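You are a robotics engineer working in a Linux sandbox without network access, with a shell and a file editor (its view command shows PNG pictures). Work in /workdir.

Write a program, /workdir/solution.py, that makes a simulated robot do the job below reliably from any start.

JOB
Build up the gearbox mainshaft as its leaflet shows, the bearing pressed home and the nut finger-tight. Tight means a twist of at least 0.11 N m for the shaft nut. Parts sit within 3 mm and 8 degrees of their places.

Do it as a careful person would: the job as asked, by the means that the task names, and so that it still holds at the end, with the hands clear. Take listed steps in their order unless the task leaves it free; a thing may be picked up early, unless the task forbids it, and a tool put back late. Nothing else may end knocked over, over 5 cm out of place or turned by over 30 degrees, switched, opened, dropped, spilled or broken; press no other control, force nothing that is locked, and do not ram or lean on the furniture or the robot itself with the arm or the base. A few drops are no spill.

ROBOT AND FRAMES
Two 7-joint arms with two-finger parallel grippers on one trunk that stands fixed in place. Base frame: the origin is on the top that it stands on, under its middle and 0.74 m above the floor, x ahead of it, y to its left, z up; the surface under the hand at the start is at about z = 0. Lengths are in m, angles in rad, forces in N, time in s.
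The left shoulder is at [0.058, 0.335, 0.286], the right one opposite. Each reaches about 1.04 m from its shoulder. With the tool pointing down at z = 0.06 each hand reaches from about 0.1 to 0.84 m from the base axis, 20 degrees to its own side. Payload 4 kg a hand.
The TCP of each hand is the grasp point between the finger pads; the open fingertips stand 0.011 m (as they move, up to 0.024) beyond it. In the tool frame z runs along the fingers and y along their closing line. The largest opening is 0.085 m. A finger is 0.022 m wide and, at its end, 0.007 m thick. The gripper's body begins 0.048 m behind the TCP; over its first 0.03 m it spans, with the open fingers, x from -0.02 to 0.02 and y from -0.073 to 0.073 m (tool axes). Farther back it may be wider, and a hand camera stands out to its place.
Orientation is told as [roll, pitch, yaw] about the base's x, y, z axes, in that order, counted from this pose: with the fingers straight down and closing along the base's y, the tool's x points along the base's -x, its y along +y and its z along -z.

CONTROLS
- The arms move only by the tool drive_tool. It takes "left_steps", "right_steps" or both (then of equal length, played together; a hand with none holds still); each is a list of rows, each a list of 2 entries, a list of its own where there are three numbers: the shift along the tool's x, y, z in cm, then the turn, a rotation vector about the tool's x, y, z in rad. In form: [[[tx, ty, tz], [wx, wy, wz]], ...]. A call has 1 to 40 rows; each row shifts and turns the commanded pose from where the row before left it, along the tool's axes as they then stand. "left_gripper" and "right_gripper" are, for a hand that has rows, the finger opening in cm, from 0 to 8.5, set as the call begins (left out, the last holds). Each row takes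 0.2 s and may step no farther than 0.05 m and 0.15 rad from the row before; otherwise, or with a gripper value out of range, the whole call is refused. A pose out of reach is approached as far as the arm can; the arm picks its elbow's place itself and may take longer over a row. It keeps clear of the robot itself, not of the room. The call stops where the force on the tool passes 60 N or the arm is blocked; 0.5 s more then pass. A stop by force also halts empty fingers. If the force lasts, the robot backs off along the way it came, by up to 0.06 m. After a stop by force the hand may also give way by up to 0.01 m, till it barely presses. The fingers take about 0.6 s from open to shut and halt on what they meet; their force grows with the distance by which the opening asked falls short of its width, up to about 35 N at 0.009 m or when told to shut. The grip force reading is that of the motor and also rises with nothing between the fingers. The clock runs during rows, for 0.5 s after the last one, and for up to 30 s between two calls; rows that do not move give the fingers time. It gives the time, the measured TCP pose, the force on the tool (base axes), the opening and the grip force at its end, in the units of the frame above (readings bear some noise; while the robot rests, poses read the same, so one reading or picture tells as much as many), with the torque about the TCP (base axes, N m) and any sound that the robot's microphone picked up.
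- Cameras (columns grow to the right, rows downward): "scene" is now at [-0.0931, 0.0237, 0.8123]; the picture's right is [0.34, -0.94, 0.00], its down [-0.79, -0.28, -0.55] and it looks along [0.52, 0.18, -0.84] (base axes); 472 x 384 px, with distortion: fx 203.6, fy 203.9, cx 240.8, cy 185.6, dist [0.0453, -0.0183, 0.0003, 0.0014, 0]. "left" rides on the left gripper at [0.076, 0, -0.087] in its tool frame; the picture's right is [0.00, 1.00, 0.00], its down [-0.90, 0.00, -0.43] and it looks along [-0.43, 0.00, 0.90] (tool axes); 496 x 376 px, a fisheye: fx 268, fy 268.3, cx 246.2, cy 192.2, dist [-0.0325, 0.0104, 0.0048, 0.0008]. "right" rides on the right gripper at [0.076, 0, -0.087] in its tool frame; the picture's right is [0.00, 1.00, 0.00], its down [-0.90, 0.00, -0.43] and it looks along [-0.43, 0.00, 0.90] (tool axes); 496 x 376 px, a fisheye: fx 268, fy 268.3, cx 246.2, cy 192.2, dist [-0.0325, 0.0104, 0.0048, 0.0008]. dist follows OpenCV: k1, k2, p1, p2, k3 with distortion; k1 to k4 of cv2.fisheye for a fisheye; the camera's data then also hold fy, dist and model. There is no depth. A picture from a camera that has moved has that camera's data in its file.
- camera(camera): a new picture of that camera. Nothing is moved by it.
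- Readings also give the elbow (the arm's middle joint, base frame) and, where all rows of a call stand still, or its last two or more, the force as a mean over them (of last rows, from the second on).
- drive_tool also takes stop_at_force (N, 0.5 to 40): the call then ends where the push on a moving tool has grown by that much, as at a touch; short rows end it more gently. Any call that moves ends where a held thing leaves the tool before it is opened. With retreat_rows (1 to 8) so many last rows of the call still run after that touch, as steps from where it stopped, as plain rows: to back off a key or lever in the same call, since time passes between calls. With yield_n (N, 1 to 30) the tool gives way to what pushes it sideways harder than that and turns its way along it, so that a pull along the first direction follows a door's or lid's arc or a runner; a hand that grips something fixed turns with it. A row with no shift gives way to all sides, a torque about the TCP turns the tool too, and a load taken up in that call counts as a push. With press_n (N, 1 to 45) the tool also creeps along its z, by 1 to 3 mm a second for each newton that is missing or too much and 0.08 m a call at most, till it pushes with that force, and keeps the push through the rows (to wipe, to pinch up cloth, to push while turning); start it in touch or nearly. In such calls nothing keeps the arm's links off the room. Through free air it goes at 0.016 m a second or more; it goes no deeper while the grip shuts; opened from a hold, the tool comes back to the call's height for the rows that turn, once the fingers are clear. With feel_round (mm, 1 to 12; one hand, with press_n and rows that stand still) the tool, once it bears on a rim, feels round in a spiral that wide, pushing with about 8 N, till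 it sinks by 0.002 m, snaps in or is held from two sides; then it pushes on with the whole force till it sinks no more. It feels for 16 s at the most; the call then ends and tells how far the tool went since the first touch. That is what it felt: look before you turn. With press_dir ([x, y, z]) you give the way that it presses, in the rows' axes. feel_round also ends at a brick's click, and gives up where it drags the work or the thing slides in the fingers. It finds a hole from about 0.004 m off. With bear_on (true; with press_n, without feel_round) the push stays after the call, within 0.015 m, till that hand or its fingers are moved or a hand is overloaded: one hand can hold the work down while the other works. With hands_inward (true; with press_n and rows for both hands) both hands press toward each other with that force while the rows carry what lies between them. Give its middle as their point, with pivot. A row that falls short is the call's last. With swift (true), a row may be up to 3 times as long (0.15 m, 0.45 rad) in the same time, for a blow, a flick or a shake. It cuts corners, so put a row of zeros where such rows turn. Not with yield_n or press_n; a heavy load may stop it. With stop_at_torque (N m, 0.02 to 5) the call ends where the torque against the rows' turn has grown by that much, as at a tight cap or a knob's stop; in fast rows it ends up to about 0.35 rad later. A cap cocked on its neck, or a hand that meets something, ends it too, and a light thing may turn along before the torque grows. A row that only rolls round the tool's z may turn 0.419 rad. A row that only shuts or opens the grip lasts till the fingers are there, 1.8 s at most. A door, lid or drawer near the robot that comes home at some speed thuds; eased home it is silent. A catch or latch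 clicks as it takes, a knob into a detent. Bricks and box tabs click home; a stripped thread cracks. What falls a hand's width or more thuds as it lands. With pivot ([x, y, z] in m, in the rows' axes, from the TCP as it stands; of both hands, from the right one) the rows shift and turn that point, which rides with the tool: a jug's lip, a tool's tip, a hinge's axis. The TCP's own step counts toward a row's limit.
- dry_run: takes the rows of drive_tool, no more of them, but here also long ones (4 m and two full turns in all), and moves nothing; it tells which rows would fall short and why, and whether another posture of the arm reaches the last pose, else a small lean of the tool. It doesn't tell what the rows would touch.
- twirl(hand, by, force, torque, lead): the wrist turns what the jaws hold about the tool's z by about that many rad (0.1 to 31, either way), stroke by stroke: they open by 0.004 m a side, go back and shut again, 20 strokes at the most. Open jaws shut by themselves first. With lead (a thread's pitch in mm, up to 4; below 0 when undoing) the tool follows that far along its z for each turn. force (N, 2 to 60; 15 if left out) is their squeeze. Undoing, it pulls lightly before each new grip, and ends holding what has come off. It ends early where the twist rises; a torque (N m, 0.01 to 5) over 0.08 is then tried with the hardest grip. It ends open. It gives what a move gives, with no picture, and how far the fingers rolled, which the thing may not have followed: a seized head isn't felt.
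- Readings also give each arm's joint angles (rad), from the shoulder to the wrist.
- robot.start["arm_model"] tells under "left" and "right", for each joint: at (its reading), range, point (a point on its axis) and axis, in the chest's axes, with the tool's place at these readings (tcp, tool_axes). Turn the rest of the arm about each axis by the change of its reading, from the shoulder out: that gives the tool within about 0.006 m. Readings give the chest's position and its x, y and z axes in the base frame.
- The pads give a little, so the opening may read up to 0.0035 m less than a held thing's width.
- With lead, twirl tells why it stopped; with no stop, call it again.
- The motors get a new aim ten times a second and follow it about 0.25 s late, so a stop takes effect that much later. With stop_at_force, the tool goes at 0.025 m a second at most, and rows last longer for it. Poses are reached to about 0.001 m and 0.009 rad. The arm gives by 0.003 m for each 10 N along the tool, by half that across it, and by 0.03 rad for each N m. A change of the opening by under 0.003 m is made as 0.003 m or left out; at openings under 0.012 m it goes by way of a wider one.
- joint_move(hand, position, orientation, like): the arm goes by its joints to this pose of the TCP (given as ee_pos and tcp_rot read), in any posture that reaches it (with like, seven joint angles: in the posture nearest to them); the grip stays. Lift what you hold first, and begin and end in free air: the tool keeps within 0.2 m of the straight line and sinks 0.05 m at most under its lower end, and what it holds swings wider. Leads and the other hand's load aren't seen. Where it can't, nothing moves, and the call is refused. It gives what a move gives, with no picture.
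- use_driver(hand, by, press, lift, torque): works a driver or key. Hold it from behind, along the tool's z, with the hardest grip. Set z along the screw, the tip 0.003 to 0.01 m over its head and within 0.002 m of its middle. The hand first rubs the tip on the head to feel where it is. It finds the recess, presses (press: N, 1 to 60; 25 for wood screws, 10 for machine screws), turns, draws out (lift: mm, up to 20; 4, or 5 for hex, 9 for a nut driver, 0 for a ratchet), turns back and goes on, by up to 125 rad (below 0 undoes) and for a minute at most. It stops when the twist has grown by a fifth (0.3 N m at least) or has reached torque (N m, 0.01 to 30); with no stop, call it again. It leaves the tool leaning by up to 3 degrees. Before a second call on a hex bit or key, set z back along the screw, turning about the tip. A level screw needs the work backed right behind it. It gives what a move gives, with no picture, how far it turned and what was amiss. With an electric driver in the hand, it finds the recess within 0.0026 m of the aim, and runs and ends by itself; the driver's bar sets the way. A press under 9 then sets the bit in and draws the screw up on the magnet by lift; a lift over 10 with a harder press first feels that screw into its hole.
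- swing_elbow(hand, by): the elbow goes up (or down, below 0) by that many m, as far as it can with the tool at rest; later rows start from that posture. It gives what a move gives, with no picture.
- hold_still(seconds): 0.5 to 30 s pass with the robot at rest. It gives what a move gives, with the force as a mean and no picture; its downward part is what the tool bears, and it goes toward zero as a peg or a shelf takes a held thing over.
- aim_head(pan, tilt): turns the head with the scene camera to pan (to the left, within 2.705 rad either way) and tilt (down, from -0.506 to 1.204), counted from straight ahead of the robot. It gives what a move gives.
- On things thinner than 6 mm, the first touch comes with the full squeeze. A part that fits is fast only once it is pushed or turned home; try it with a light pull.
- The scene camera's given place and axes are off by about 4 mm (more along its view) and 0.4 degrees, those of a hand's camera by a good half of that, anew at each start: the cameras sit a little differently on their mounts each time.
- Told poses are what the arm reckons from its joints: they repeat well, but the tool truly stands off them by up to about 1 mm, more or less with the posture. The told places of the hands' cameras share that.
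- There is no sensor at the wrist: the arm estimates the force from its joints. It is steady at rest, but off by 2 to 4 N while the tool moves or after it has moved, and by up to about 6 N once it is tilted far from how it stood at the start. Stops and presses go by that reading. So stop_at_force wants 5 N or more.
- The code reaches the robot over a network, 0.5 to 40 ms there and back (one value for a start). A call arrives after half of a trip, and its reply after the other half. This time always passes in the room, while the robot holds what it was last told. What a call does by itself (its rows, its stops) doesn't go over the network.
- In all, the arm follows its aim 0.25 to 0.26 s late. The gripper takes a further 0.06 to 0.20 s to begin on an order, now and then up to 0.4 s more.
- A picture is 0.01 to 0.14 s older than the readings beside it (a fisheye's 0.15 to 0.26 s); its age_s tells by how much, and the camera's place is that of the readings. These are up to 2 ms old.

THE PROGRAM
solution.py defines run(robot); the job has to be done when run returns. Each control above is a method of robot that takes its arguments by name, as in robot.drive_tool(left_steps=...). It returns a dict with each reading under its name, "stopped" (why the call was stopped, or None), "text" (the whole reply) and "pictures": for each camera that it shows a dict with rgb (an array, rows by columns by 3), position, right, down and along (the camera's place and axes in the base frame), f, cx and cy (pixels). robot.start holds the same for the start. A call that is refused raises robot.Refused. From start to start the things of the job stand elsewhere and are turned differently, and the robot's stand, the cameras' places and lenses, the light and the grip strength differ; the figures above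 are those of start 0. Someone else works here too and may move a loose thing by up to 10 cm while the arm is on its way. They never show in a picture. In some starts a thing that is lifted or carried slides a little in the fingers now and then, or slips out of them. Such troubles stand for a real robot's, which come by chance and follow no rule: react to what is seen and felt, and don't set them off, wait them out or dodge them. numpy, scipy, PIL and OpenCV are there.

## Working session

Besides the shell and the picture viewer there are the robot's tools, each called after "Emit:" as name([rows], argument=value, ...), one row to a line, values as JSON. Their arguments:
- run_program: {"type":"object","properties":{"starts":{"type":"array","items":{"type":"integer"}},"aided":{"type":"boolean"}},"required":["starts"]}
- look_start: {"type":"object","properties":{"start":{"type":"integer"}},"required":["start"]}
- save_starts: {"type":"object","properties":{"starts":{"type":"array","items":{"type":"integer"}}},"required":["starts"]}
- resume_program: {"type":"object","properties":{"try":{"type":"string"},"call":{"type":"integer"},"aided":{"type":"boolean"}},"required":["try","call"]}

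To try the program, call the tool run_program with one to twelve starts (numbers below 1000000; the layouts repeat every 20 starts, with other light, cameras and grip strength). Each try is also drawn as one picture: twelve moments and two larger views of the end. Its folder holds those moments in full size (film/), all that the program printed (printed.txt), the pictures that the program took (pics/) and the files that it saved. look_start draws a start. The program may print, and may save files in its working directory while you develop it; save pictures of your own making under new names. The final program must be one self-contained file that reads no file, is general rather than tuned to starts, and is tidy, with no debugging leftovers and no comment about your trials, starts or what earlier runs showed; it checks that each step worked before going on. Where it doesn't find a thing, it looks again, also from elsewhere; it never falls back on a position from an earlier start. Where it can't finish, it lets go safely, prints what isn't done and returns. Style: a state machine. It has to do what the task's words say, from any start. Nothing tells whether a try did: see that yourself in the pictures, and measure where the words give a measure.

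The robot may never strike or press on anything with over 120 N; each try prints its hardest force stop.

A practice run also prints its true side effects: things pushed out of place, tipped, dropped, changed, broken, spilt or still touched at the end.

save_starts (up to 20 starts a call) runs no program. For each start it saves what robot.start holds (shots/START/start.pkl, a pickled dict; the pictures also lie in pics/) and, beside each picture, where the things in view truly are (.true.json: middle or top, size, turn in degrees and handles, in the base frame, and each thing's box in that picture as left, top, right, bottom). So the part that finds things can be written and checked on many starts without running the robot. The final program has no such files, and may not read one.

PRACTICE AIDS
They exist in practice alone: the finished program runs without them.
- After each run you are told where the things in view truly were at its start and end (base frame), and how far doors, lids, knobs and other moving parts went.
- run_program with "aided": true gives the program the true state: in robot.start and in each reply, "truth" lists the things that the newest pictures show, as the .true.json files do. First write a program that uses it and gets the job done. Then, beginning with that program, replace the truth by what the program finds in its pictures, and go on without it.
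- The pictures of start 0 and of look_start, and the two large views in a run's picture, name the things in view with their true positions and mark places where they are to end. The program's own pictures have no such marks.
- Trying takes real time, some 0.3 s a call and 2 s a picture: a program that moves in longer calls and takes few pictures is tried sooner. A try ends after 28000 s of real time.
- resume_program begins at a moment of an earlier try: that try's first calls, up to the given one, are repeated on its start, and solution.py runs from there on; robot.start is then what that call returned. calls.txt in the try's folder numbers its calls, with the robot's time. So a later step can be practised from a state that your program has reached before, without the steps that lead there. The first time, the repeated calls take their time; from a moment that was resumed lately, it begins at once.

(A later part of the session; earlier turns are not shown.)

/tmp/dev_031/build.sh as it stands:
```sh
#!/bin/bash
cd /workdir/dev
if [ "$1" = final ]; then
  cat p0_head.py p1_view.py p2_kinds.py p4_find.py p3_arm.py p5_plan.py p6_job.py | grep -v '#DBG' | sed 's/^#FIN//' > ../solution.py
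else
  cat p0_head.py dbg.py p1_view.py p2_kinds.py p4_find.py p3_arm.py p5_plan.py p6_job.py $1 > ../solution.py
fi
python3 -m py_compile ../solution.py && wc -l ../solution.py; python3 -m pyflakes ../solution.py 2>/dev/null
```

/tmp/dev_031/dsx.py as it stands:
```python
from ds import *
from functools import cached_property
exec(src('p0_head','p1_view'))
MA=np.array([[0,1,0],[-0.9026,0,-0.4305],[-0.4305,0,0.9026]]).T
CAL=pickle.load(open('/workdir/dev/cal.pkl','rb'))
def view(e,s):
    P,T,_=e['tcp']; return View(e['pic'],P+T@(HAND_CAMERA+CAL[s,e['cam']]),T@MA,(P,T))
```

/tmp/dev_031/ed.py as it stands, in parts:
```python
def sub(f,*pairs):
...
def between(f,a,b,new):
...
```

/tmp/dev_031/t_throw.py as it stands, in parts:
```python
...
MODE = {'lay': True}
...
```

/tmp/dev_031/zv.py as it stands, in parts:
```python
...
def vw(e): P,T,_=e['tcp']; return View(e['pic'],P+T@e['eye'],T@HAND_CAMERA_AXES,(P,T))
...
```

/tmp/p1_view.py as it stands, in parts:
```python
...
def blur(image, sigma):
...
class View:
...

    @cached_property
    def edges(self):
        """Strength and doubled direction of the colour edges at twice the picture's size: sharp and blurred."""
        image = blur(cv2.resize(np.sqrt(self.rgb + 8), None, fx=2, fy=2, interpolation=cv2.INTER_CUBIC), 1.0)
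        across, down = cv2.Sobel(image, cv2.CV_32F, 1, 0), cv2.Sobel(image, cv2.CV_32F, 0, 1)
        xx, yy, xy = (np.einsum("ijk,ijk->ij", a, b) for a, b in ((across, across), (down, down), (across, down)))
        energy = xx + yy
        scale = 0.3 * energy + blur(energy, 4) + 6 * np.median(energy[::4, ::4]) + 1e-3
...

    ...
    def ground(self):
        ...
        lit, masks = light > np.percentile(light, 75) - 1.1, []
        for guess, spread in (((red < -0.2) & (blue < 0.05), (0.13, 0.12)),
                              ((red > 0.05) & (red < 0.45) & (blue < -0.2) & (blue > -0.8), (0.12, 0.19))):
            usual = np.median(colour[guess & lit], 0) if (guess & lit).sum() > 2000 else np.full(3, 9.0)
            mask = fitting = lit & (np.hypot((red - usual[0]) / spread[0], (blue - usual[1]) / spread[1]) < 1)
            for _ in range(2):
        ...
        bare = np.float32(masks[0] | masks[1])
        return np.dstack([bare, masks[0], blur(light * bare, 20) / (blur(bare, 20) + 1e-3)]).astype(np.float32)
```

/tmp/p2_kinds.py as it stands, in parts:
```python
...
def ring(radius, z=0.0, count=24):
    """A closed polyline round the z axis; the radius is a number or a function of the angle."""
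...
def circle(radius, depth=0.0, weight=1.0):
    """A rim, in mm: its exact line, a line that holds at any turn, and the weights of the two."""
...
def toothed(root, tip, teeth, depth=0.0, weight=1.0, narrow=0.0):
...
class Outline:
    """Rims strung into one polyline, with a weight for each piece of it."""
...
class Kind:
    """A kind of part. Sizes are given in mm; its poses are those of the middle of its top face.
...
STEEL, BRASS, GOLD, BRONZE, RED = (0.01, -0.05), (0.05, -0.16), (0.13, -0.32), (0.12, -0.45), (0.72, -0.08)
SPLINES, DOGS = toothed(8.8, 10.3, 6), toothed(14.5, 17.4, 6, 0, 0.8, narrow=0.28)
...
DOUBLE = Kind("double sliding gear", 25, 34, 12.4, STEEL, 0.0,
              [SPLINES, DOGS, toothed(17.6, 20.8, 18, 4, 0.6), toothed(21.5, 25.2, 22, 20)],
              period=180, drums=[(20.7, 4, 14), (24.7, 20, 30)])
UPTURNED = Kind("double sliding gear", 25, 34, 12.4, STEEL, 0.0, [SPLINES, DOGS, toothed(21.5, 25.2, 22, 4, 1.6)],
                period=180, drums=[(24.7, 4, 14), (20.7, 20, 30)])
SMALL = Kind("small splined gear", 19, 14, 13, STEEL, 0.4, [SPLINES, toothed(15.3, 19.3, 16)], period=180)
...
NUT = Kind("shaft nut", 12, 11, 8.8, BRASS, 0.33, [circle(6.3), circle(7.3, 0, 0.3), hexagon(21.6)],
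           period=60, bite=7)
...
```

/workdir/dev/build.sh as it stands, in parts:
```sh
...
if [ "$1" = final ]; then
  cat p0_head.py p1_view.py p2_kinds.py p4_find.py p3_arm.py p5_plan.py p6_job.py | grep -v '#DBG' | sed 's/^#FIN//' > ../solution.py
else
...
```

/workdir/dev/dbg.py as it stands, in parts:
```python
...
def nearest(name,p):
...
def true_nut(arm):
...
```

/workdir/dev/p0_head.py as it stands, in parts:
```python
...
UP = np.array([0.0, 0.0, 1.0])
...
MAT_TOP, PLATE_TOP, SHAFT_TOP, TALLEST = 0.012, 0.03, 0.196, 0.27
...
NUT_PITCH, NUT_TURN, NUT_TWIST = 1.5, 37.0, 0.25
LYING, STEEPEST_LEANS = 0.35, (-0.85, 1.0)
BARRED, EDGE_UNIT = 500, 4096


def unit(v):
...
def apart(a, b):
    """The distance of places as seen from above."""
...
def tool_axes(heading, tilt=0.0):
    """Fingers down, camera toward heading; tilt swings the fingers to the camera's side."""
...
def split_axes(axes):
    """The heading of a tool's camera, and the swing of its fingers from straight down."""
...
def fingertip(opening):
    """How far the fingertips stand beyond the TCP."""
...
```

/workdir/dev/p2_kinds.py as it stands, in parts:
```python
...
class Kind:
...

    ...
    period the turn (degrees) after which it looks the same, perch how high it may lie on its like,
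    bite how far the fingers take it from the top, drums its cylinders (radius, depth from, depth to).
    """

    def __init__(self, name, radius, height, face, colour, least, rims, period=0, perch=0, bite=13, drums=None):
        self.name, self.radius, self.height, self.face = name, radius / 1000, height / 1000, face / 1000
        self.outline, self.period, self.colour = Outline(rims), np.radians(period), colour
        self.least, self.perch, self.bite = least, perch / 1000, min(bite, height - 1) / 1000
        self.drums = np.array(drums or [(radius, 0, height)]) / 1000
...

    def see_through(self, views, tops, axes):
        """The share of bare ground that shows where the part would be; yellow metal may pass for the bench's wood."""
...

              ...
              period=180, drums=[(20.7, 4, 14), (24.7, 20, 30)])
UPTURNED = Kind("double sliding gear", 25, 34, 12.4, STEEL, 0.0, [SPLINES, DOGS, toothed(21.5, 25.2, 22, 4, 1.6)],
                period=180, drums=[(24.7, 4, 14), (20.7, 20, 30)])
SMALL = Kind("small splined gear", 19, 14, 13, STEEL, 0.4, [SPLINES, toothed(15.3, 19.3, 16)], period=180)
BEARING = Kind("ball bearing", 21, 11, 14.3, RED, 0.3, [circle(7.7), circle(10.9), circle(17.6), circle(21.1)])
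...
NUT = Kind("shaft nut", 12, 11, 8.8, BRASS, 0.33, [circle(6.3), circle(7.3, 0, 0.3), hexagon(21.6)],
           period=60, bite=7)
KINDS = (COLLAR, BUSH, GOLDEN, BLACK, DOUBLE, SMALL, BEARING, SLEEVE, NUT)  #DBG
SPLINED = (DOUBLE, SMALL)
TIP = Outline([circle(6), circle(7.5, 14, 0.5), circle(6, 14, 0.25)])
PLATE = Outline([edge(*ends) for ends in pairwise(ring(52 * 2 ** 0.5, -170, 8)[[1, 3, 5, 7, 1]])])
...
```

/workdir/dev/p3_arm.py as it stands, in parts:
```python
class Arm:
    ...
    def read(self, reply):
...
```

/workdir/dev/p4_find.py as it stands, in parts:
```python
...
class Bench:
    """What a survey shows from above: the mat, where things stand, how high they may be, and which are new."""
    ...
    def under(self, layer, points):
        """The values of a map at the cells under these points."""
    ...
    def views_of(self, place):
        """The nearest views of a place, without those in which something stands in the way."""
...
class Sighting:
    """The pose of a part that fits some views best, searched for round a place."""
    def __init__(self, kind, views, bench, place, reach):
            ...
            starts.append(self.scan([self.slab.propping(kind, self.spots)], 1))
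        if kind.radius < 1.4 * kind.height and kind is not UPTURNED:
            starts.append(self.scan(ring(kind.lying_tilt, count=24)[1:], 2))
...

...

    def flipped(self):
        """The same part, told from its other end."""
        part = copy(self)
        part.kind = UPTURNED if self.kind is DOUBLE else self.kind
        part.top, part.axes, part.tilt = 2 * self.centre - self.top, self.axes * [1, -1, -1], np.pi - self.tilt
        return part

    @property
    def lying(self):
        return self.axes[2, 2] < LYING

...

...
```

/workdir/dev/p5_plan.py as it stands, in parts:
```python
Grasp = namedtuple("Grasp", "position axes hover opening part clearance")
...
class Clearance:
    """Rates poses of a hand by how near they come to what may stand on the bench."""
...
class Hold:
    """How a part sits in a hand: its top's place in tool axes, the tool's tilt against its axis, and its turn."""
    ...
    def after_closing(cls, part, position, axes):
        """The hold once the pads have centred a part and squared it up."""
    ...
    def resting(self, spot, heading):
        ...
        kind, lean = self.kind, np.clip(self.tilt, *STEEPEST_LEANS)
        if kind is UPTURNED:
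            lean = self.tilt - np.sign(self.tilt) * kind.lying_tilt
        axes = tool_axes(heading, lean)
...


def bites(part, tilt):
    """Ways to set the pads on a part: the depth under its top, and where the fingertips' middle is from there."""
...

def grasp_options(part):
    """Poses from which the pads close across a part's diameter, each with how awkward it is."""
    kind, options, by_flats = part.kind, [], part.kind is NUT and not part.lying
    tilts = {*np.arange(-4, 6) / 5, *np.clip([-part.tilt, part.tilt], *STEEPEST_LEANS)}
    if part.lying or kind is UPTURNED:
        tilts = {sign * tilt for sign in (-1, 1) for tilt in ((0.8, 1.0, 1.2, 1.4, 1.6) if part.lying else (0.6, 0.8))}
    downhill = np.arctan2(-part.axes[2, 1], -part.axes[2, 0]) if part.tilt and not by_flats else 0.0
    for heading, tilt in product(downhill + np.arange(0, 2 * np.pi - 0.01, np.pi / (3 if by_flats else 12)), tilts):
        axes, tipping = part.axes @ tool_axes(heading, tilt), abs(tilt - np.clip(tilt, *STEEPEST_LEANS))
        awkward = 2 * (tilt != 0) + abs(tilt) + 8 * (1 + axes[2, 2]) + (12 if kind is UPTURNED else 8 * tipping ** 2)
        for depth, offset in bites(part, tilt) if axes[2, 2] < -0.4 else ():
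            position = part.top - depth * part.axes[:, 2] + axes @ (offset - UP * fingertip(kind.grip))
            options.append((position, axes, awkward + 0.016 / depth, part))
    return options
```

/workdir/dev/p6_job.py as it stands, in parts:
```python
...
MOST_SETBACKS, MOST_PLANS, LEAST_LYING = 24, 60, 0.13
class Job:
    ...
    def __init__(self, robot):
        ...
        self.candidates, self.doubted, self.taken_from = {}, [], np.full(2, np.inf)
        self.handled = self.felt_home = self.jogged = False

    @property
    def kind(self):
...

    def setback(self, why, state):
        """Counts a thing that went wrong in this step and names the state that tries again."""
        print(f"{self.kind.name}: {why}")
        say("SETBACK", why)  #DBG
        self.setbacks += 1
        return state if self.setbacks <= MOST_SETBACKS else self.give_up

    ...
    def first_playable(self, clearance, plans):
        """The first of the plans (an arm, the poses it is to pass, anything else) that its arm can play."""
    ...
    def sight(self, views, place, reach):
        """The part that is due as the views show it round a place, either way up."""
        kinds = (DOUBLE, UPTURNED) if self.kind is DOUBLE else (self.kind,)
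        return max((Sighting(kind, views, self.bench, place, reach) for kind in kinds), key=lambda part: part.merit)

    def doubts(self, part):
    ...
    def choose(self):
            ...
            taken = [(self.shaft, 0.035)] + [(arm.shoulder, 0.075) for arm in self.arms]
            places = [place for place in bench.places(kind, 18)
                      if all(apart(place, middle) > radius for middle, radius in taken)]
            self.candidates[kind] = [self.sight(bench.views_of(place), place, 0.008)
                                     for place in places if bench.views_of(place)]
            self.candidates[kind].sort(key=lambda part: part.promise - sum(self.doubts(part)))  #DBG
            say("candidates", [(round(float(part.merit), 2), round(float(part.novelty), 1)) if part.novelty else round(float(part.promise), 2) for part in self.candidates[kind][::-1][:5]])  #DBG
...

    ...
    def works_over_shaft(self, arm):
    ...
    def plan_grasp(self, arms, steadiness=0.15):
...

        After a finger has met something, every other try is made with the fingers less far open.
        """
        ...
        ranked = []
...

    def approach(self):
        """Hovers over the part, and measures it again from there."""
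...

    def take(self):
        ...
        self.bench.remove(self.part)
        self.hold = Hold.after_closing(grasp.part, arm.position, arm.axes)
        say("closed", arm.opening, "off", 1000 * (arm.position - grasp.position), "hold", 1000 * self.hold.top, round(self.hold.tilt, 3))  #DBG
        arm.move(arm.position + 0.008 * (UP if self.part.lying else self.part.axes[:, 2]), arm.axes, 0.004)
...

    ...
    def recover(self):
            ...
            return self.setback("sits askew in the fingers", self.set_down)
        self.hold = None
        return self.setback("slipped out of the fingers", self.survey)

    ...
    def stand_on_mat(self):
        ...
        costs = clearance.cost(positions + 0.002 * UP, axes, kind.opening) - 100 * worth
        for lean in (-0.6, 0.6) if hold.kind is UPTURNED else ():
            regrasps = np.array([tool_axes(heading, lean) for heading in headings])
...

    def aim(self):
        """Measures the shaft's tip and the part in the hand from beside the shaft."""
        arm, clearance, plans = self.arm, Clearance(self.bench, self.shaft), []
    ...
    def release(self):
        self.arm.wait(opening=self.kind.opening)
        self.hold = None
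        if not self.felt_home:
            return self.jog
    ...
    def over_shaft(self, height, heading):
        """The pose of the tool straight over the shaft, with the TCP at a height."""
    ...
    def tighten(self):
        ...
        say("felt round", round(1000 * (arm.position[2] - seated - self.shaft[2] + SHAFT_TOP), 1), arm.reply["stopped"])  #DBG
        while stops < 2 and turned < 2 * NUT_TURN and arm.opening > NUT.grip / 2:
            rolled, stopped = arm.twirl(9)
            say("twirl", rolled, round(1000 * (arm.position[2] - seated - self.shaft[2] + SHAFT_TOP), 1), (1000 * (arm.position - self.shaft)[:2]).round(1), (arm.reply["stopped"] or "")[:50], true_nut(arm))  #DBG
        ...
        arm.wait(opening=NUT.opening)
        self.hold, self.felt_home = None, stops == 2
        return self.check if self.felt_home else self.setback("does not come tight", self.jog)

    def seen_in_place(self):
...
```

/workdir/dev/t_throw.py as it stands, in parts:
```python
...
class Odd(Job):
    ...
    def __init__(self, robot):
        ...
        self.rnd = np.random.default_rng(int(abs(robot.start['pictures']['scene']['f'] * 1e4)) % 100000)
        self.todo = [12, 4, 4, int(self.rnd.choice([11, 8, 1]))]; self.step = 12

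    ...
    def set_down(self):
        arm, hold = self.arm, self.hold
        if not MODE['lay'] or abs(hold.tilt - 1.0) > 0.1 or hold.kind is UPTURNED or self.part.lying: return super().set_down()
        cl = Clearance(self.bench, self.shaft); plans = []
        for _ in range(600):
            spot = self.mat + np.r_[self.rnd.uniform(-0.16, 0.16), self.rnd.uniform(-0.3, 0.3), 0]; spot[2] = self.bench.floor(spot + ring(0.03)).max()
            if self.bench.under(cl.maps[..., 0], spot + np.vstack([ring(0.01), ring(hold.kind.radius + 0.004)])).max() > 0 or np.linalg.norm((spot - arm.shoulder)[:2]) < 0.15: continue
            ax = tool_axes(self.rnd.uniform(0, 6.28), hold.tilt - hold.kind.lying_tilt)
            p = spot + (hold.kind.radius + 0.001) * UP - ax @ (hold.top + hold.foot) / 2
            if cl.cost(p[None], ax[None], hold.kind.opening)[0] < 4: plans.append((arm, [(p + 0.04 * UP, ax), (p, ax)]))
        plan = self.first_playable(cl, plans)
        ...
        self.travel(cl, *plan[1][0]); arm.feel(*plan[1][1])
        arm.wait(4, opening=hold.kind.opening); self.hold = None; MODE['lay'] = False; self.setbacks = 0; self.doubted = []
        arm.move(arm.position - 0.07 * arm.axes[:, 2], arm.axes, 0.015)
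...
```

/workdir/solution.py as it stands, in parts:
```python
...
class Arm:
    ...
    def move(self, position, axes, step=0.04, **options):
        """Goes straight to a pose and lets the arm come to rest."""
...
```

```bash
cd /workdir/dev; mkdir -p bak039; cp p[0-6]_*.py bak039/; python - <<'E'
from ed import *
sub('p1_view.py',('''        for guess, spread in (((red < -0.2) & (blue < 0.05), (0.13, 0.12)),
                              ((red > 0.05) & (red < 0.45) & (blue < -0.2) & (blue > -0.8), (0.12, 0.19))):
            usual = np.median(colour[guess & lit], 0) if (guess & lit).sum() > 2000 else np.full(3, 9.0)
''','''        green = lit & (red < -0.2) & (blue < 0.05)
        cast = np.median(colour[green, :2], 0) - MAT_TINT if green.sum() > 2000 else 0.0
        wooden = lit & (np.abs(colour[..., :2] - cast - (0.25, -0.5)) < (0.2, 0.3)).all(-1)
        for guess, spread in ((green, (0.13, 0.12)), (wooden, (0.12, 0.19))):
            usual = np.median(colour[guess], 0) if guess.sum() > 2000 else np.full(3, 9.0)
'''),
('''        return np.dstack([bare, masks[0], blur(light * bare, 20) / (blur(bare, 20) + 1e-3)]).astype(np.float32)
''','''        weight = bare + np.float32(1e-3)
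        return np.dstack([bare, masks[0], blur(light * weight, 20) / blur(weight, 20)]).astype(np.float32)
'''))
sub('p0_head.py',("LYING, STEEPEST_LEANS = 0.35, (-0.85, 1.0)\n","LYING, STEEPEST_LEANS = 0.35, (-0.85, 1.0)\nMAT_TINT = (-0.32, -0.21)\n"))
sub('p2_kinds.py',
('''    bite how far the fingers take it from the top, drums its cylinders (radius, depth from, depth to).
''','''    bite how far the fingers take it from the top, sides from how many sides they can,
    drums its cylinders (radius, depth from, depth to).
'''),
("least, rims, period=0, perch=0, bite=13, drums=None):\n","least, rims,\n                 period=0, perch=0, bite=13, sides=24, drums=None):\n"),
("self.outline, self.period, self.colour = Outline(rims), np.radians(period), colour\n","self.outline, self.period, self.colour, self.sides = Outline(rims), np.radians(period), colour, sides\n"),
('''    def see_through(self''','''    @cached_property
    def lengthwise(self):
        """The part on its side, as it is to fingers that close on its two ends."""
        half, radius = 500 * self.height, 1000 * self.radius
        return Kind(self.name, half, 2 * radius, half, self.colour, 0.0, [circle(half)], bite=radius + 3, sides=2)

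    def see_through(self'''),
('''UPTURNED = Kind("double sliding gear", 25, 34, 12.4, STEEL, 0.0, [SPLINES, DOGS, toothed(21.5, 25.2, 22, 4, 1.6)],
                period=180, drums=[(24.7, 4, 14), (20.7, 20, 30)])
''','''UPTURNED_DOUBLE = Kind("double sliding gear", 25, 34, 12.4, STEEL, 0.0,
                       [SPLINES, DOGS, toothed(21.5, 25.2, 22, 4, 1.6)],
                       period=180, drums=[(24.7, 4, 14), (20.7, 20, 30)])
'''),
("           period=60, bite=7)\n","           period=60, bite=7, sides=6)\nUPTURNED_NUT = copy(NUT)\n"),
("SPLINED = (DOUBLE, SMALL)\n","SPLINED, UPTURNED = (DOUBLE, SMALL), (UPTURNED_DOUBLE, UPTURNED_NUT)\nOTHER_WAY_UP = {DOUBLE: UPTURNED_DOUBLE, NUT: UPTURNED_NUT, UPTURNED_NUT: NUT}\n"))
sub('p4_find.py',("kind is not UPTURNED:","kind not in UPTURNED:"),
("        part.kind = UPTURNED if self.kind is DOUBLE else self.kind\n","        part.kind = OTHER_WAY_UP.get(self.kind, self.kind)\n"),
('''    @property
    def lying(self):''','''    def by_its_ends(self):
        """The same lying part, told as an upright one with its length for a width."""
        part, across = copy(self), unit(np.cross(self.axes[:, 2], UP))
        part.kind, part.tilt = self.kind.lengthwise, 0.0
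        part.axes = np.column_stack([across, self.axes[:, 2], np.cross(across, self.axes[:, 2])])
        part.top = self.centre + self.kind.radius * part.axes[:, 2]
        return part

    @property
    def lying(self):'''))
sub('p5_plan.py',("        if kind is UPTURNED:\n","        if kind in UPTURNED:\n"))
between('p5_plan.py','def grasp_options(part):','    return options','''def grasp_options(part):
    """Poses from which the pads close across a part's diameter, each with how awkward it is."""
    kind, options = part.kind, []
    tilts, sides = {*np.arange(-4, 6) / 5, *np.clip([-part.tilt, part.tilt], *STEEPEST_LEANS)}, kind.sides
    if part.lying:
        tilts, sides = np.outer((-1, 1), (0.8, 1.0, 1.2, 1.4, 1.6)).ravel(), 24
    elif kind in UPTURNED:
        tilts = (-0.8, -0.6, 0.6, 0.8)
    downhill = np.arctan2(-part.axes[2, 1], -part.axes[2, 0]) if part.tilt and sides == 24 else 0.0
    for heading, tilt in product(downhill + np.arange(sides) * 2 * np.pi / sides, tilts):
        axes, tipping = part.axes @ tool_axes(heading, tilt), abs(tilt - np.clip(tilt, *STEEPEST_LEANS))
        awkward = 2 * (tilt != 0) + abs(tilt) + 8 * (1 + axes[2, 2]) + (12 if kind in UPTURNED else 8 * tipping ** 2)
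        for depth, offset in bites(part, tilt) if axes[2, 2] < -0.4 else ():
            position = part.top - depth * part.axes[:, 2] + axes @ (offset - UP * fingertip(kind.grip))
            options.append((position, axes, awkward + 0.016 / depth))
''')
sub('p6_job.py',
('''        kinds = (DOUBLE, UPTURNED) if self.kind is DOUBLE else (self.kind,)
        return max((Sighting(kind, views, self.bench, place, reach) for kind in kinds), key=lambda part: part.merit)
''','''        kinds = (DOUBLE, UPTURNED_DOUBLE) if self.kind is DOUBLE else (self.kind,)
        part = max((Sighting(kind, views, self.bench, place, reach) for kind in kinds), key=lambda part: part.merit)
        if part.axes[:, 2] @ self.nut_top < -0.5:
            part.kind = UPTURNED_NUT
        return part

    def sight_all(self, places):
        """What the survey shows at these places, the likeliest last."""
        views = [self.bench.views_of(place) for place in places]
        parts = [self.sight(shown, place, 0.008) for shown, place in zip(views, places) if shown]
        return sorted(parts, key=lambda part: part.promise)
'''),
('''            places = [place for place in bench.places(kind, 18)
                      if all(apart(place, middle) > radius for middle, radius in taken)]
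            self.candidates[kind] = [self.sight(bench.views_of(place), place, 0.008)
                                     for place in places if bench.views_of(place)]
''','''            self.candidates[kind] = self.sight_all([place for place in bench.places(kind, 18)
                                                    if all(apart(place, middle) > radius for middle, radius in taken)])
            if self.handled and kind.radius < 0.02:
                self.candidates[kind] += self.sight_all(self.shaft * [1, 1, 0] + ring(0.042, PLATE_TOP, 18)[1:])[-1:]
'''),
("        self.handled = self.felt_home = self.jogged = False\n","        self.handled = self.felt_home = self.jogged = False\n        self.nut_top = np.zeros(3)  # where the nut's top points, once that is known; in tool axes while it is held\n"),
("if hold.kind is UPTURNED else ():","if hold.kind in UPTURNED else ():"),
("        self.hold = Hold.after_closing(grasp.part, arm.position, arm.axes)\n","        self.hold, self.nut_top = Hold.after_closing(grasp.part, arm.position, arm.axes), self.nut_top @ arm.axes\n"),
('''        self.hold = None
        return self.setback("slipped out of the fingers", self.survey)''','''        self.hold, self.nut_top = None, np.zeros(3)
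        return self.setback("slipped out of the fingers", self.survey)'''),
('''        self.hold = None
        arm.move(arm.position - 0.06 * axes[:, 2], axes, 0.015)''','''        self.hold, self.nut_top = None, axes @ self.nut_top
        arm.move(arm.position - 0.06 * axes[:, 2], axes, 0.015)'''),
('''        self.arm.wait(opening=self.kind.opening)
        self.hold = None
        if not self.felt_home:''','''        self.arm.wait(opening=self.kind.opening)
        self.hold, self.nut_top = None, np.zeros(3)
        if not self.felt_home:'''),
('''        while stops < 2 and turned < 2 * NUT_TURN and arm.opening > NUT.grip / 2:
''','''        if self.hold and arm.position[2] < self.over_shaft(seated + 0.003, 0.0)[0][2]:
            return self.setback("slides over the thread", self.draw_off)
        while stops < 2 and arm.opening > NUT.grip / 2:
            if turned > 1.6 * NUT_TURN:
                return self.setback("turns freely", self.draw_off)
'''),
('''        self.hold, self.felt_home = None, stops == 2
        return self.check if self.felt_home else self.setback("does not come tight", self.jog)
''','''        self.hold, self.nut_top, self.felt_home = None, np.zeros(3), stops == 2
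        return self.check if self.felt_home else self.setback("was lost while turning", self.jog, 4)

    def draw_off(self):
        """Lifts off a nut whose thread does not take, so that it can be turned over."""
        arm = self.arm
        arm.wait(opening=0.0)
        self.width, self.felt_home = arm.opening, False
        if self.width < NUT.grip / 2 or not arm.feel(*self.over_shaft(0.235, split_axes(arm.axes)[0])):
            return self.setback("does not come off", self.release, 8)
        self.hold, self.nut_top = Hold(NUT, UP * (fingertip(NUT.grip) - NUT.bite), 0.0, 0.0), -UP @ arm.axes
        return self.set_down
'''),
('''    def setback(self, why, state):
        """Counts a thing that went wrong in this step and names the state that tries again."""''','''    def setback(self, why, state, weight=1):
        """Counts a thing that went wrong in this step and names the state that tries again."""'''),
("        self.setbacks += 1\n        return state if","        self.setbacks += weight\n        return state if"))
between('p6_job.py','        After a finger has met something, every other try','    def approach(self):','''        After a finger has met something, every other try is made with the fingers less far open,
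        and a lying part is sooner taken by its ends.
        """
        part, ways, ranked = self.part, [(self.part, 0.0)], []
        if part.lying:
            ways += [(part.flipped(), 0.0), (part.by_its_ends(), 24 / (1 + self.bumps))]
        clearance = Clearance(self.bench, self.shaft, part)
        for way, detour in ways:
            options, opening = grasp_options(way), way.kind.opening - 0.008 * (self.bumps % 2)
            if not options:
                continue
            positions, axes, costs = map(np.array, zip(*options))
            hovers = positions - 0.06 * axes[:, :, 2]
            costs += detour + 0.1 * clearance.cost(positions, axes, way.kind.grip)
            for places, share in ((positions, 1.0), ((positions + hovers) / 2, 0.5), (hovers, 0.5)):
                costs += share * clearance.cost(places, axes, opening)
            for arm in arms:
                effort = 0.4 * (arm is not self.arm) + 2 * (not self.works_over_shaft(arm))
                effort += 20 * max(apart(part.centre, arm.shoulder) - 0.6, 0.0)
                turning = steadiness * np.linalg.norm(axes - arm.axes, axis=(1, 2))
                ranked += [(cost, arm, Grasp(positions[i], axes[i], hovers[i], opening, way, clearance))
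                           for i, cost in enumerate(costs + effort + turning) if cost < BARRED]
        ranked.sort(key=lambda entry: entry[0])
        plan = self.first_playable(clearance, ((arm, [(grasp.hover, grasp.axes), (grasp.position, grasp.axes)], grasp)
                                               for _, arm, grasp in ranked))
        if plan: g = plan[2]; say("grasp", self.arm.side, g.position, "heading", round(split_axes(g.axes)[0], 2), "tilt", round(Hold.after_closing(g.part, g.position, g.axes).tilt, 2), "U" * (g.part.kind in UPTURNED) + "ENDS" * (g.part.kind.sides == 2), "lean", round(np.arccos(min(1, -g.axes[2, 2])), 2), "cost", round(min(c for c, _, o in ranked if o is g), 1))  #DBG
        return plan and plan[2]

''')
E
cat ed.py; sed -n '/^def grasp_options/,$p' p5_plan.py | tail -5; grep -n -A3 "return plan and plan" p6_job.py; ./build.sh final; awk 'length>120' ../solution.py
```

```text
def sub(f,*pairs):
    p=open(f).read()
    for a,b in pairs:
        assert p.count(a)==1,(f,p.count(a),a)
        p=p.replace(a,b)
    open(f,'w').write(p)
def between(f,a,b,new):
    p=open(f).read(); i=p.index(a); j=p.index(b,i) if b else len(p); open(f,'w').write(p[:i]+new+p[j:])
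            position = part.top - depth * part.axes[:, 2] + axes @ (offset - UP * fingertip(kind.grip))
            options.append((position, axes, awkward + 0.016 / depth))
    return options


273:        return plan and plan[2]
274-
275-    def approach(self):
276-        """Hovers over the part, and measures it again from there."""
1478 ../solution.py
```

```bash
cd /workdir/dev; python - <<'E'
from ed import *
sub('p6_job.py',('''        self.width, self.felt_home = arm.opening, False
        if self.width < NUT.grip / 2 or not arm.feel(*self.over_shaft(0.235, split_axes(arm.axes)[0])):
            return self.setback("does not come off", self.release, 8)
''','''        self.width, self.hold, self.felt_home = arm.opening, None, False
        if self.width < NUT.grip / 2 or not arm.feel(*self.over_shaft(0.235, split_axes(arm.axes)[0])):
            arm.wait(opening=NUT.opening)
            return self.setback("does not come off", self.jog, 8)
'''))
s=open('t_throw.py').read()
s=s.replace("self.todo = [12, 4, 4, int(self.rnd.choice([11, 8, 1]))]; self.step = 12","self.todo = [1, 1, 4, int(self.rnd.choice([11, 8, 12]))]; self.step = 12; MODE['lay'] = False; self.nut_top = -UP; self.nut_test = True")
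s=s.replace('''    def aim(self):
''','''    def setback(self, why, state, weight=1):
        if time.time() - T0 > 1700: raise SystemExit('too long')
        say("SETBACK", why); self.setbacks += weight; print(why[:14], end='|')
        return state if self.setbacks <= MOST_SETBACKS else self.give_up

    def tighten(self):
        twirl = self.arm.twirl
        def stop(angle): raise KeyError
        self.arm.twirl = stop
        try: return super().tighten()
        except KeyError:
            print('THREAD TAKES', true_nut(self.arm), nearest('shaft nut', self.arm.position)['tilt']); self.nut_test = False
            self.arm.move(*self.over_shaft(0.24, self.heading), 0.004); self.nut_top = np.zeros(3)
            return self.aim
        finally: self.arm.twirl = twirl

    def plan_grasp(self, arms, steadiness=0.15):
        if MODE.get('ends') and self.part.lying: self.bumps = -2
        return super().plan_grasp(arms, steadiness)

    def aim(self):
        if self.nut_test: return super().aim()
''')
s=s.replace('''        arm, hold = self.arm, self.hold
''','''        arm, hold = self.arm, self.hold
        if hold.kind.sides == 2: MODE['ends'] = False; print('BY ENDS', end='|')
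''')
s=s.replace('''            if self.bench.under(cl.maps''','''            if plate: a = self.rnd.integers(4) * np.pi / 2 + self.rnd.uniform(-0.25, 0.25); spot = np.r_[self.shaft[:2] + 0.039 * np.array([np.cos(a), np.sin(a)]), PLATE_TOP]
            elif self.bench.under(cl.maps''')
s=s.replace("cl = Clearance(self.bench, self.shaft); plans = []","cl = Clearance(self.bench, self.shaft); plans = []; plate = self.kind is not DOUBLE and len(self.todo) % 3 == 0")
s=s.replace("[0] < 4: plans","[0] < (25 if plate else 4): plans").replace("MODE['lay'] = False; self.setbacks = 0","MODE['lay'] = False; MODE['ends'] = not plate; self.setbacks = 0")
open('t_mix.py','w').write(s)
sub('t_drop.py',('''    def setback(self, why, state):
        say("SETBACK", why); self.setbacks += 1
''','''    def setback(self, why, state, weight=1):
        if time.time() - T0 > 2400: raise SystemExit('too long')
        say("SETBACK", why); self.setbacks += weight
'''))
E
./build.sh t_mix.py
```

```text
1638 ../solution.py
```

Emit:
run_program(starts=[251,252,255,258], aided=true)

```text
start 251: the program ran to its end; ended at 1131 s after 658 calls; force stops 0; side effects: none; picture: runs/040_start251/film.png
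truly, at the start (base frame, m): thrust collar middle [0.317, 0.472, 0.015], turned -99.0 degrees; bronze bush middle [0.145, 0.19, 0.008], turned 67.0 degrees; large golden gear middle [0.305, 0.559, 0.013], turned -84.0 degrees; thrust collar middle [0.41, 0.423, 0.022], turned -90.0 degrees; double sliding gear middle [0.268, 0.095, 0.029], turned -12.0 degrees; thrust collar middle [0.361, 0.029, 0.015], turned -84.0 degrees; bronze bush middle [0.28, 0.031, 0.02], turned 52.0 degrees; black gear middle [0.411, 0.15, 0.019], turned -103.0 degrees; small splined gear middle [0.211, 0.224, 0.019], turned 71.0 degrees; thrust collar middle [0.41, 0.016, 0.022], turned -88.0 degrees; seal sleeve middle [0.283, 0.366, 0.017], turned 114.0 degrees; ball bearing middle [0.36, 0.365, 0.018], turned 94.0 degrees; shaft nut middle [0.086, 0.247, 0.006], turned -144.0 degrees; spark plug middle [0.437, 0.592, 0.048], turned -90.0 degrees; dowel pin middle [0.437, 0.63, 0.021], turned -90.0 degrees; burnt armature middle [0.39, -0.104, 0.06], turned -90.0 degrees
truly, at the end (base frame, m): thrust collar middle [0.317, 0.472, 0.015], turned -99.0 degrees; bronze bush middle [0.332, 0.218, 0.038], turned 103.0 degrees; large golden gear middle [0.305, 0.559, 0.013], turned -84.0 degrees; thrust collar middle [0.41, 0.423, 0.022], turned -90.0 degrees; double sliding gear middle [0.244, 0.137, 0.029], turned 150.0 degrees; thrust collar middle [0.361, 0.029, 0.015], turned -84.0 degrees; bronze bush middle [0.211, 0.04, 0.02], turned -75.0 degrees; black gear middle [0.411, 0.15, 0.019], turned -103.0 degrees; small splined gear middle [0.211, 0.224, 0.019], turned 71.0 degrees; thrust collar middle [0.41, 0.016, 0.022], turned -88.0 degrees; seal sleeve middle [0.293,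 0.055, 0.017], turned -175.0 degrees; ball bearing middle [0.36, 0.365, 0.018], turned 94.0 degrees; shaft nut middle [0.325, 0.15, 0.018], turned 60.0 degrees; starter motor leaflet middle [0.609, -0.335, 0.133], turned -90.0 degrees; starter case middle [0.305, -0.335, 0.071], turned -90.0 degrees; new armature middle [0.39, -0.176, 0.06], turned -90.0 degrees
slides over th|has been moved|THREAD TAKES (0.192, 59.0) 0
RECOVERED shaft nut 7
a finger met s|THROWN bronze bush ([0.319, 0.211, 0.043], 90)
RECOVERED bronze bush 0
THROWN bronze bush ([0.2, 0.033, 0.025], 90)
BY ENDS|RECOVERED bronze bush 2
THROWN double sliding gear ([0.131, 0.009, 0.024], 105)
BY ENDS|RECOVERED double sliding gear 2
THROWN seal sleeve ([0.293, 0.212, 0.038], 15)
a finger met s|a finger met s|a finger met s|a finger met s|RECOVERED seal sleeve 5
test over

start 252: the program ran to its end; ended at 1232 s after 647 calls; force stops 0; side effects: none; picture: runs/040_start252/film.png
truly, at the start (base frame, m): thrust collar middle [0.346, 0.478, 0.015], turned -69.0 degrees; bronze bush middle [0.404, 0.159, 0.02], turned 8.0 degrees; large golden gear middle [0.51, 0.232, 0.015], turned 141.0 degrees; thrust collar middle [0.46, 0.423, 0.022], turned -90.0 degrees; double sliding gear middle [0.277, 0.395, 0.029], turned 119.0 degrees; thrust collar middle [0.46, 0.077, 0.022], turned -90.0 degrees; bronze bush middle [0.201, 0.242, 0.013], turned 35.0 degrees; black gear middle [0.53, -0.017, 0.007], turned 170.0 degrees; small splined gear middle [0.266, 0.293, 0.019], turned 46.0 degrees; thrust collar middle [0.423, 0.015, 0.015], turned -91.0 degrees; seal sleeve middle [0.455, 0.139, 0.017], turned 54.0 degrees; ball bearing middle [0.377, 0.365, 0.018], turned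 18.0 degrees; shaft nut middle [0.26, 0.205, 0.018], turned 59.0 degrees; spark plug middle [0.487, 0.592, 0.048], turned -90.0 degrees; burnt armature middle [0.44, -0.104, 0.06], turned -90.0 degrees; dowel pin middle [0.487, 0.63, 0.021], turned -90.0 degrees
truly, at the end (base frame, m): 
slides over th|THREAD TAKES (0.192, -178.0) 0
RECOVERED shaft nut 6
THROWN bronze bush ([0.33, 0.246, 0.043], 90)
RECOVERED bronze bush 0
THROWN bronze bush ([0.364, 0.142, 0.025], 90)
BY ENDS|has been moved|RECOVERED bronze bush 3
THROWN double sliding gear None
BY ENDS|RECOVERED double sliding gear 2
THROWN seal sleeve None
something else|something else|something else|something else|something else|has been moved|BY ENDS|RECOVERED seal sleeve 8
test over

start 255: the program crashed; ended at 183 s after 101 calls; force stops 0; side effects: ms nut is still touched; picture: runs/040_start255/film.png
truly, at the start (base frame, m): thrust collar middle [0.356, 0.608, 0.015], turned -94.0 degrees; bronze bush middle [0.15, 0.604, 0.008], turned -135.0 degrees; large golden gear middle [0.197, 0.708, 0.007], turned 23.0 degrees; thrust collar middle [0.371, 0.553, 0.015], turned -56.0 degrees; double sliding gear middle [0.146, 0.454, 0.022], turned 71.0 degrees; thrust collar middle [0.359, 0.251, 0.015], turned -99.0 degrees; bronze bush middle [0.35, 0.306, 0.02], turned -120.0 degrees; black gear middle [0.421, 0.417, 0.019], turned -31.0 degrees; small splined gear middle [0.465, 0.135, 0.007], turned 26.0 degrees; thrust collar middle [0.356, 0.187, 0.015], turned -84.0 degrees; seal sleeve middle [0.479, 0.238, 0.005], turned 94.0 degrees; ball bearing middle [0.295, 0.571, 0.018], turned 81.0 degrees; shaft nut middle [0.266, 0.313, 0.018], turned 44.0 degrees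; burnt armature middle [0.39, 0.046, 0.06], turned -90.0 degrees; new armature middle [0.39, -0.026, 0.06], turned -90.0 degrees; gearbox mainshaft middle [0.315, 0.4, 0.104], turned -90.0 degrees
truly, at the end (base frame, m): thrust collar middle [0.356, 0.608, 0.015], turned -94.0 degrees; bronze bush middle [0.15, 0.604, 0.008], turned -135.0 degrees; large golden gear middle [0.197, 0.708, 0.007], turned 23.0 degrees; thrust collar middle [0.371, 0.553, 0.015], turned -56.0 degrees; double sliding gear middle [0.146, 0.454, 0.022], turned 71.0 degrees; thrust collar middle [0.359, 0.251, 0.015], turned -99.0 degrees; bronze bush middle [0.35, 0.306, 0.02], turned -120.0 degrees; black gear middle [0.421, 0.417, 0.019], turned -31.0 degrees; small splined gear middle [0.465, 0.135, 0.007], turned 26.0 degrees; thrust collar middle [0.356, 0.187, 0.015], turned -84.0 degrees; seal sleeve middle [0.479, 0.238, 0.005], turned 94.0 degrees; ball bearing middle [0.295, 0.571, 0.018], turned 81.0 degrees; shaft nut middle [0.311, 0.401, 0.21], turned 179.0 degrees; gearbox mainshaft middle [0.315, 0.4, 0.104], turned -90.0 degrees; mainshaft leaflet middle [0.611, 0.405, 0.133], turned -90.0 degrees; new armature middle [0.39, -0.026, 0.06], turned -90.0 degrees
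slides over th|does not come |THREAD TAKES (0.182, -179.0) 179
RECOVERED shaft nut 11
Traceback (most recent call last):
  File "solution.py", line 1636, in run
    Odd(robot).run()
    ~~~~~~~~~~~~~~^^
  File "solution.py", line 993, in run
    state = state()
  File "solution.py", line 1599, in aim
    print('RECOVERED', self.kind.name, self.setbacks); spot = self.stand_on_mat(); MODE['lay'] = True
                                                              ~~~~~~~~~~~~~~~~~^^
  File "solution.py", line 1321, in stand_on_mat
    options = [(spots[i], *hold.resting(spots[i], heading), heading, worth[i])
                           ^^^^^^^^^^^^
AttributeError: 'NoneType' object has no attribute 'resting'

start 258: the program ran to its end; ended at 1021 s after 587 calls; force stops 0; side effects: none; picture: runs/040_start258/film.png
truly, at the start (base frame, m): thrust collar middle [0.371, 0.222, 0.015], turned -75.0 degrees; bronze bush middle [0.416, 0.149, 0.02], turned -87.0 degrees; large golden gear middle [0.334, -0.137, 0.019], turned -49.0 degrees; thrust collar middle [0.35, 0.125, 0.015], turned -77.0 degrees; double sliding gear middle [0.19, -0.134, 0.02], turned -136.0 degrees; thrust collar middle [0.427, -0.107, 0.015], turned -119.0 degrees; bronze bush middle [0.262, -0.067, 0.02], turned 15.0 degrees; black gear middle [0.343, -0.252, 0.019], turned -172.0 degrees; small splined gear middle [0.278, 0.107, 0.019], turned 17.0 degrees; thrust collar middle [0.409, -0.194, 0.015], turned -82.0 degrees; seal sleeve middle [0.626, -0.192, 0.005], turned 5.0 degrees; ball bearing middle [0.354, 0.335, 0.014], turned -102.0 degrees; shaft nut middle [0.274, 0.032, 0.018], turned -89.0 degrees; gearbox mainshaft middle [0.365, 0.0, 0.104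], turned -90.0 degrees; mainshaft leaflet middle [0.618, 0.082, 0.133], turned -88.0 degrees; spark plug middle [0.487, 0.342, 0.048], turned -90.0 degrees
truly, at the end (base frame, m): thrust collar middle [0.371, 0.222, 0.015], turned -75.0 degrees; bronze bush middle [0.277, -0.203, 0.02], turned 149.0 degrees; large golden gear middle [0.334, -0.137, 0.019], turned -49.0 degrees; thrust collar middle [0.35, 0.125, 0.015], turned -77.0 degrees; double sliding gear middle [0.42, 0.117, 0.029], turned -15.0 degrees; thrust collar middle [0.427, -0.107, 0.015], turned -119.0 degrees; bronze bush middle [0.262, -0.067, 0.02], turned 15.0 degrees; black gear middle [0.343, -0.252, 0.019], turned -172.0 degrees; small splined gear middle [0.276, 0.117, 0.019], turned -150.0 degrees; thrust collar middle [0.409, -0.195, 0.015], turned -82.0 degrees; seal sleeve middle [0.626, -0.192, 0.005], turned 5.0 degrees; ball bearing middle [0.354, 0.335, 0.014], turned -102.0 degrees; shaft nut middle [0.293, 0.196, 0.018], turned -180.0 degrees; starter case middle [0.355, -0.585, 0.071], turned -90.0 degrees; new armature middle [0.44, -0.426, 0.06], turned -90.0 degrees; brush plate middle [0.295, -0.455, 0.006], turned -90.0 degrees
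slides over th|THREAD TAKES (0.192, 179.0) 0
RECOVERED shaft nut 6
THROWN bronze bush ([0.393, -0.168, 0.025], 90)
RECOVERED bronze bush 1
THROWN bronze bush ([0.201, 0.076, 0.013], 90)
BY ENDS|something else|something else|RECOVERED bronze bush 4
THROWN double sliding gear ([0.409, 0.192, 0.036], 105)
BY ENDS|RECOVERED double sliding gear 2
THROWN small splined gear ([0.328, 0.01, 0.049], 90)
RECOVERED small splined gear 1
test over
```

```bash
cd /workdir; grep -A14 "SETBACK slides" runs/040_start255/debug.txt | cut -c1-190; for s in 251 252 258; do grep -A4 "SETBACK slides" runs/040_start$s/debug.txt | tail -3 | cut -c1-150; done; echo; grep -v SLID runs/040_start252/debug.txt | awk '/THROWN/{n++} n>=4' | grep "cand\|look m\|ENDS" | cut -c1-130 | head -14
cd dev; export OMP_NUM_THREADS=1 OPENBLAS_NUM_THREADS=1; python - <<'E'
from zv import *
for d,pts in (('037_start241',[(0.637,0.08),(0.622,0.257),(0.621,0.187),(0.661,0.467)]),('037_start230',[(0.744,0.459),(0.786,0.457)]),('040_start258',[(0.626,-0.192),(0.68,-0.2),(0.72,-0.2)])):
    L=log(d); SV=[vw(e) for e in L if e['state']=='survey']
    for k in range(min(3,len(SV)//8)):
        B=Bench(SV[8*k:8*k+8],None); print(d,k,[round(float(B.under(B.heights,np.array([*p,0]))),3) for p in pts])
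E
```

```text
     SETBACK slides over the thread
[12 shaft nut] draw_off t=158 real=131 pic=17 mem=323
     SETBACK does not come off
[12 shaft nut] jog t=161 real=133 pic=17 mem=323
     jog 0.189 0.11 0.022 ('TRUE foot', 0.182, 'OK', 180, 180.0)
[12 shaft nut] tighten t=163 real=134 pic=17 mem=323
     felt round 2.1 None
[12 shaft nut] aim t=183 real=148 pic=17 mem=323
[12 shaft nut] set_down t=175 real=142 pic=16 mem=332
     set down [0.34  0.119 0.012]
[12 shaft nut] inspect t=184 real=148 pic=16 mem=332
[12 shaft nut] set_down t=166 real=140 pic=16 mem=324
     set down [0.324 0.128 0.012]
[12 shaft nut] inspect t=175 real=145 pic=16 mem=324
[12 shaft nut] set_down t=169 real=132 pic=17 mem=314
     set down [0.292 0.198 0.012]
[12 shaft nut] inspect t=179 real=138 pic=17 mem=314

     candidates [(0.15, 0.5), 0.33, (0.12, 0.5), (0.06, 0.5), (0.05, 0.5)]
     look merit 0.05 [0.395 0.288 0.036] tilt 0
     look merit 0.21 [0.325 0.124 0.021] tilt 27
     candidates [(0.11, 0.5), (0.11, 0.5), (0.1, 0.5), (0.05, 0.5), 0.17]
     look merit 0.09 [0.325 0.286 0.037] tilt 10
     look merit 0.07 [0.324 0.222 0.036] tilt 0
     look merit 0.13 [0.405 0.206 0.034] tilt 0
     candidates [(-0.08, 1.0), (0.1, 0.5), 0.22, (0.14, 0.5), 0.17]
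     look merit -0.53 [ 0.452 -0.031  0.012] tilt 90
     candidates [(0.12, 0.5), 0.22, 0.13, (0.07, 0.5), 0.11]
     grasp left [0.415 0.262 0.064] heading 0.72 tilt -0.4 ENDS lean 0.4 cost 34.6
     look merit 0.38 [0.407 0.254 0.04 ] tilt 92
     grasp left [0.417 0.263 0.064] heading 0.84 tilt -0.6 ENDS lean 0.6 cost 37.1
     grasp left [0.417 0.263 0.064] heading 0.84 tilt -0.6 ENDS lean 0.6 cost 36.9
037_start241 0 [0.0, 0.27, 0.0, 0.27]
037_start241 1 [0.0, 0.0, 0.0, 0.27]
037_start241 2 [0.27, 0.27, 0.27, 0.27]
037_start230 0 [0.0, 0.27]
037_start230 1 [0.0, 0.27]
037_start230 2 [0.0, 0.27]
040_start258 0 [0.05, 0.0, 0.0]
040_start258 1 [0.034, 0.0, 0.0]
040_start258 2 [0.05, 0.0, 0.0]
```

```bash
cd /workdir/dev; ls; wc -l p*.py; cat build.sh
```

```text
a1.py
a2.py
a3.py
a4.py
acc.pkl
b1.py
b2.py
b3.py
b4.py
b5.py
bak039
base.py
build.sh
c1.py
c2.py
c3.py
c4.py
c5.py
c6.py
c7.py
c8.py
cal.pkl
close.pkl
dbg.py
ds.py
dsx.py
e1.py
e2.py
e3.py
ed.py
fd.pkl
fing.pkl
geo.py
good_029.py
good_032.py
hover.pkl
looks.pkl
looks0.pkl
looks2.pkl
mkclose.py
mont.py
obs.pkl
p0_head.py
p1_view.py
p2_kinds.py
p3_arm.py
p4_find.py
p5_plan.py
p6_job.py
pr.sh
prof.py
q1.py
q2.py
q3.py
q4.py
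q5.py
rank.pkl
surv.pkl
t_data.py
t_drop.py
t_dry.py
t_feel.py
t_hang.py
t_look.py
t_mech.py
t_mix.py
t_nut.py
t_nut2.py
t_odd.py
t_survey.py
t_throw.py
t_under.py
v1.py
w1.py
w2.py
w3.py
w4.py
w5.py
x1.py
x2.py
x3.py
x4.py
x5.py
x6.py
x7.py
x8.py
x9.py
y1.py
y2.py
z1.py
z10.py
z11.py
z12.py
z13.py
z14.py
z15.py
z16.py
z17.py
z18.py
z19.py
z2.py
z20.py
z21.py
z22.py
z23.py
z3.py
z4.py
z5.py
z6.py
z7.py
z8.py
z9.py
zv.py
   70 p0_head.py
  114 p1_view.py
  174 p2_kinds.py
  131 p3_arm.py
  294 p4_find.py
  128 p5_plan.py
  602 p6_job.py
    8 prof.py
 1521 total
#!/bin/bash
cd /workdir/dev
if [ "$1" = final ]; then
  cat p0_head.py p1_view.py p2_kinds.py p4_find.py p3_arm.py p5_plan.py p6_job.py | grep -v '#DBG' | sed 's/^#FIN//' > ../solution.py
else
  cat p0_head.py dbg.py p1_view.py p2_kinds.py p4_find.py p3_arm.py p5_plan.py p6_job.py $1 > ../solution.py
fi
python3 -m py_compile ../solution.py && wc -l ../solution.py; python3 -m pyflakes ../solution.py 2>/dev/null
```

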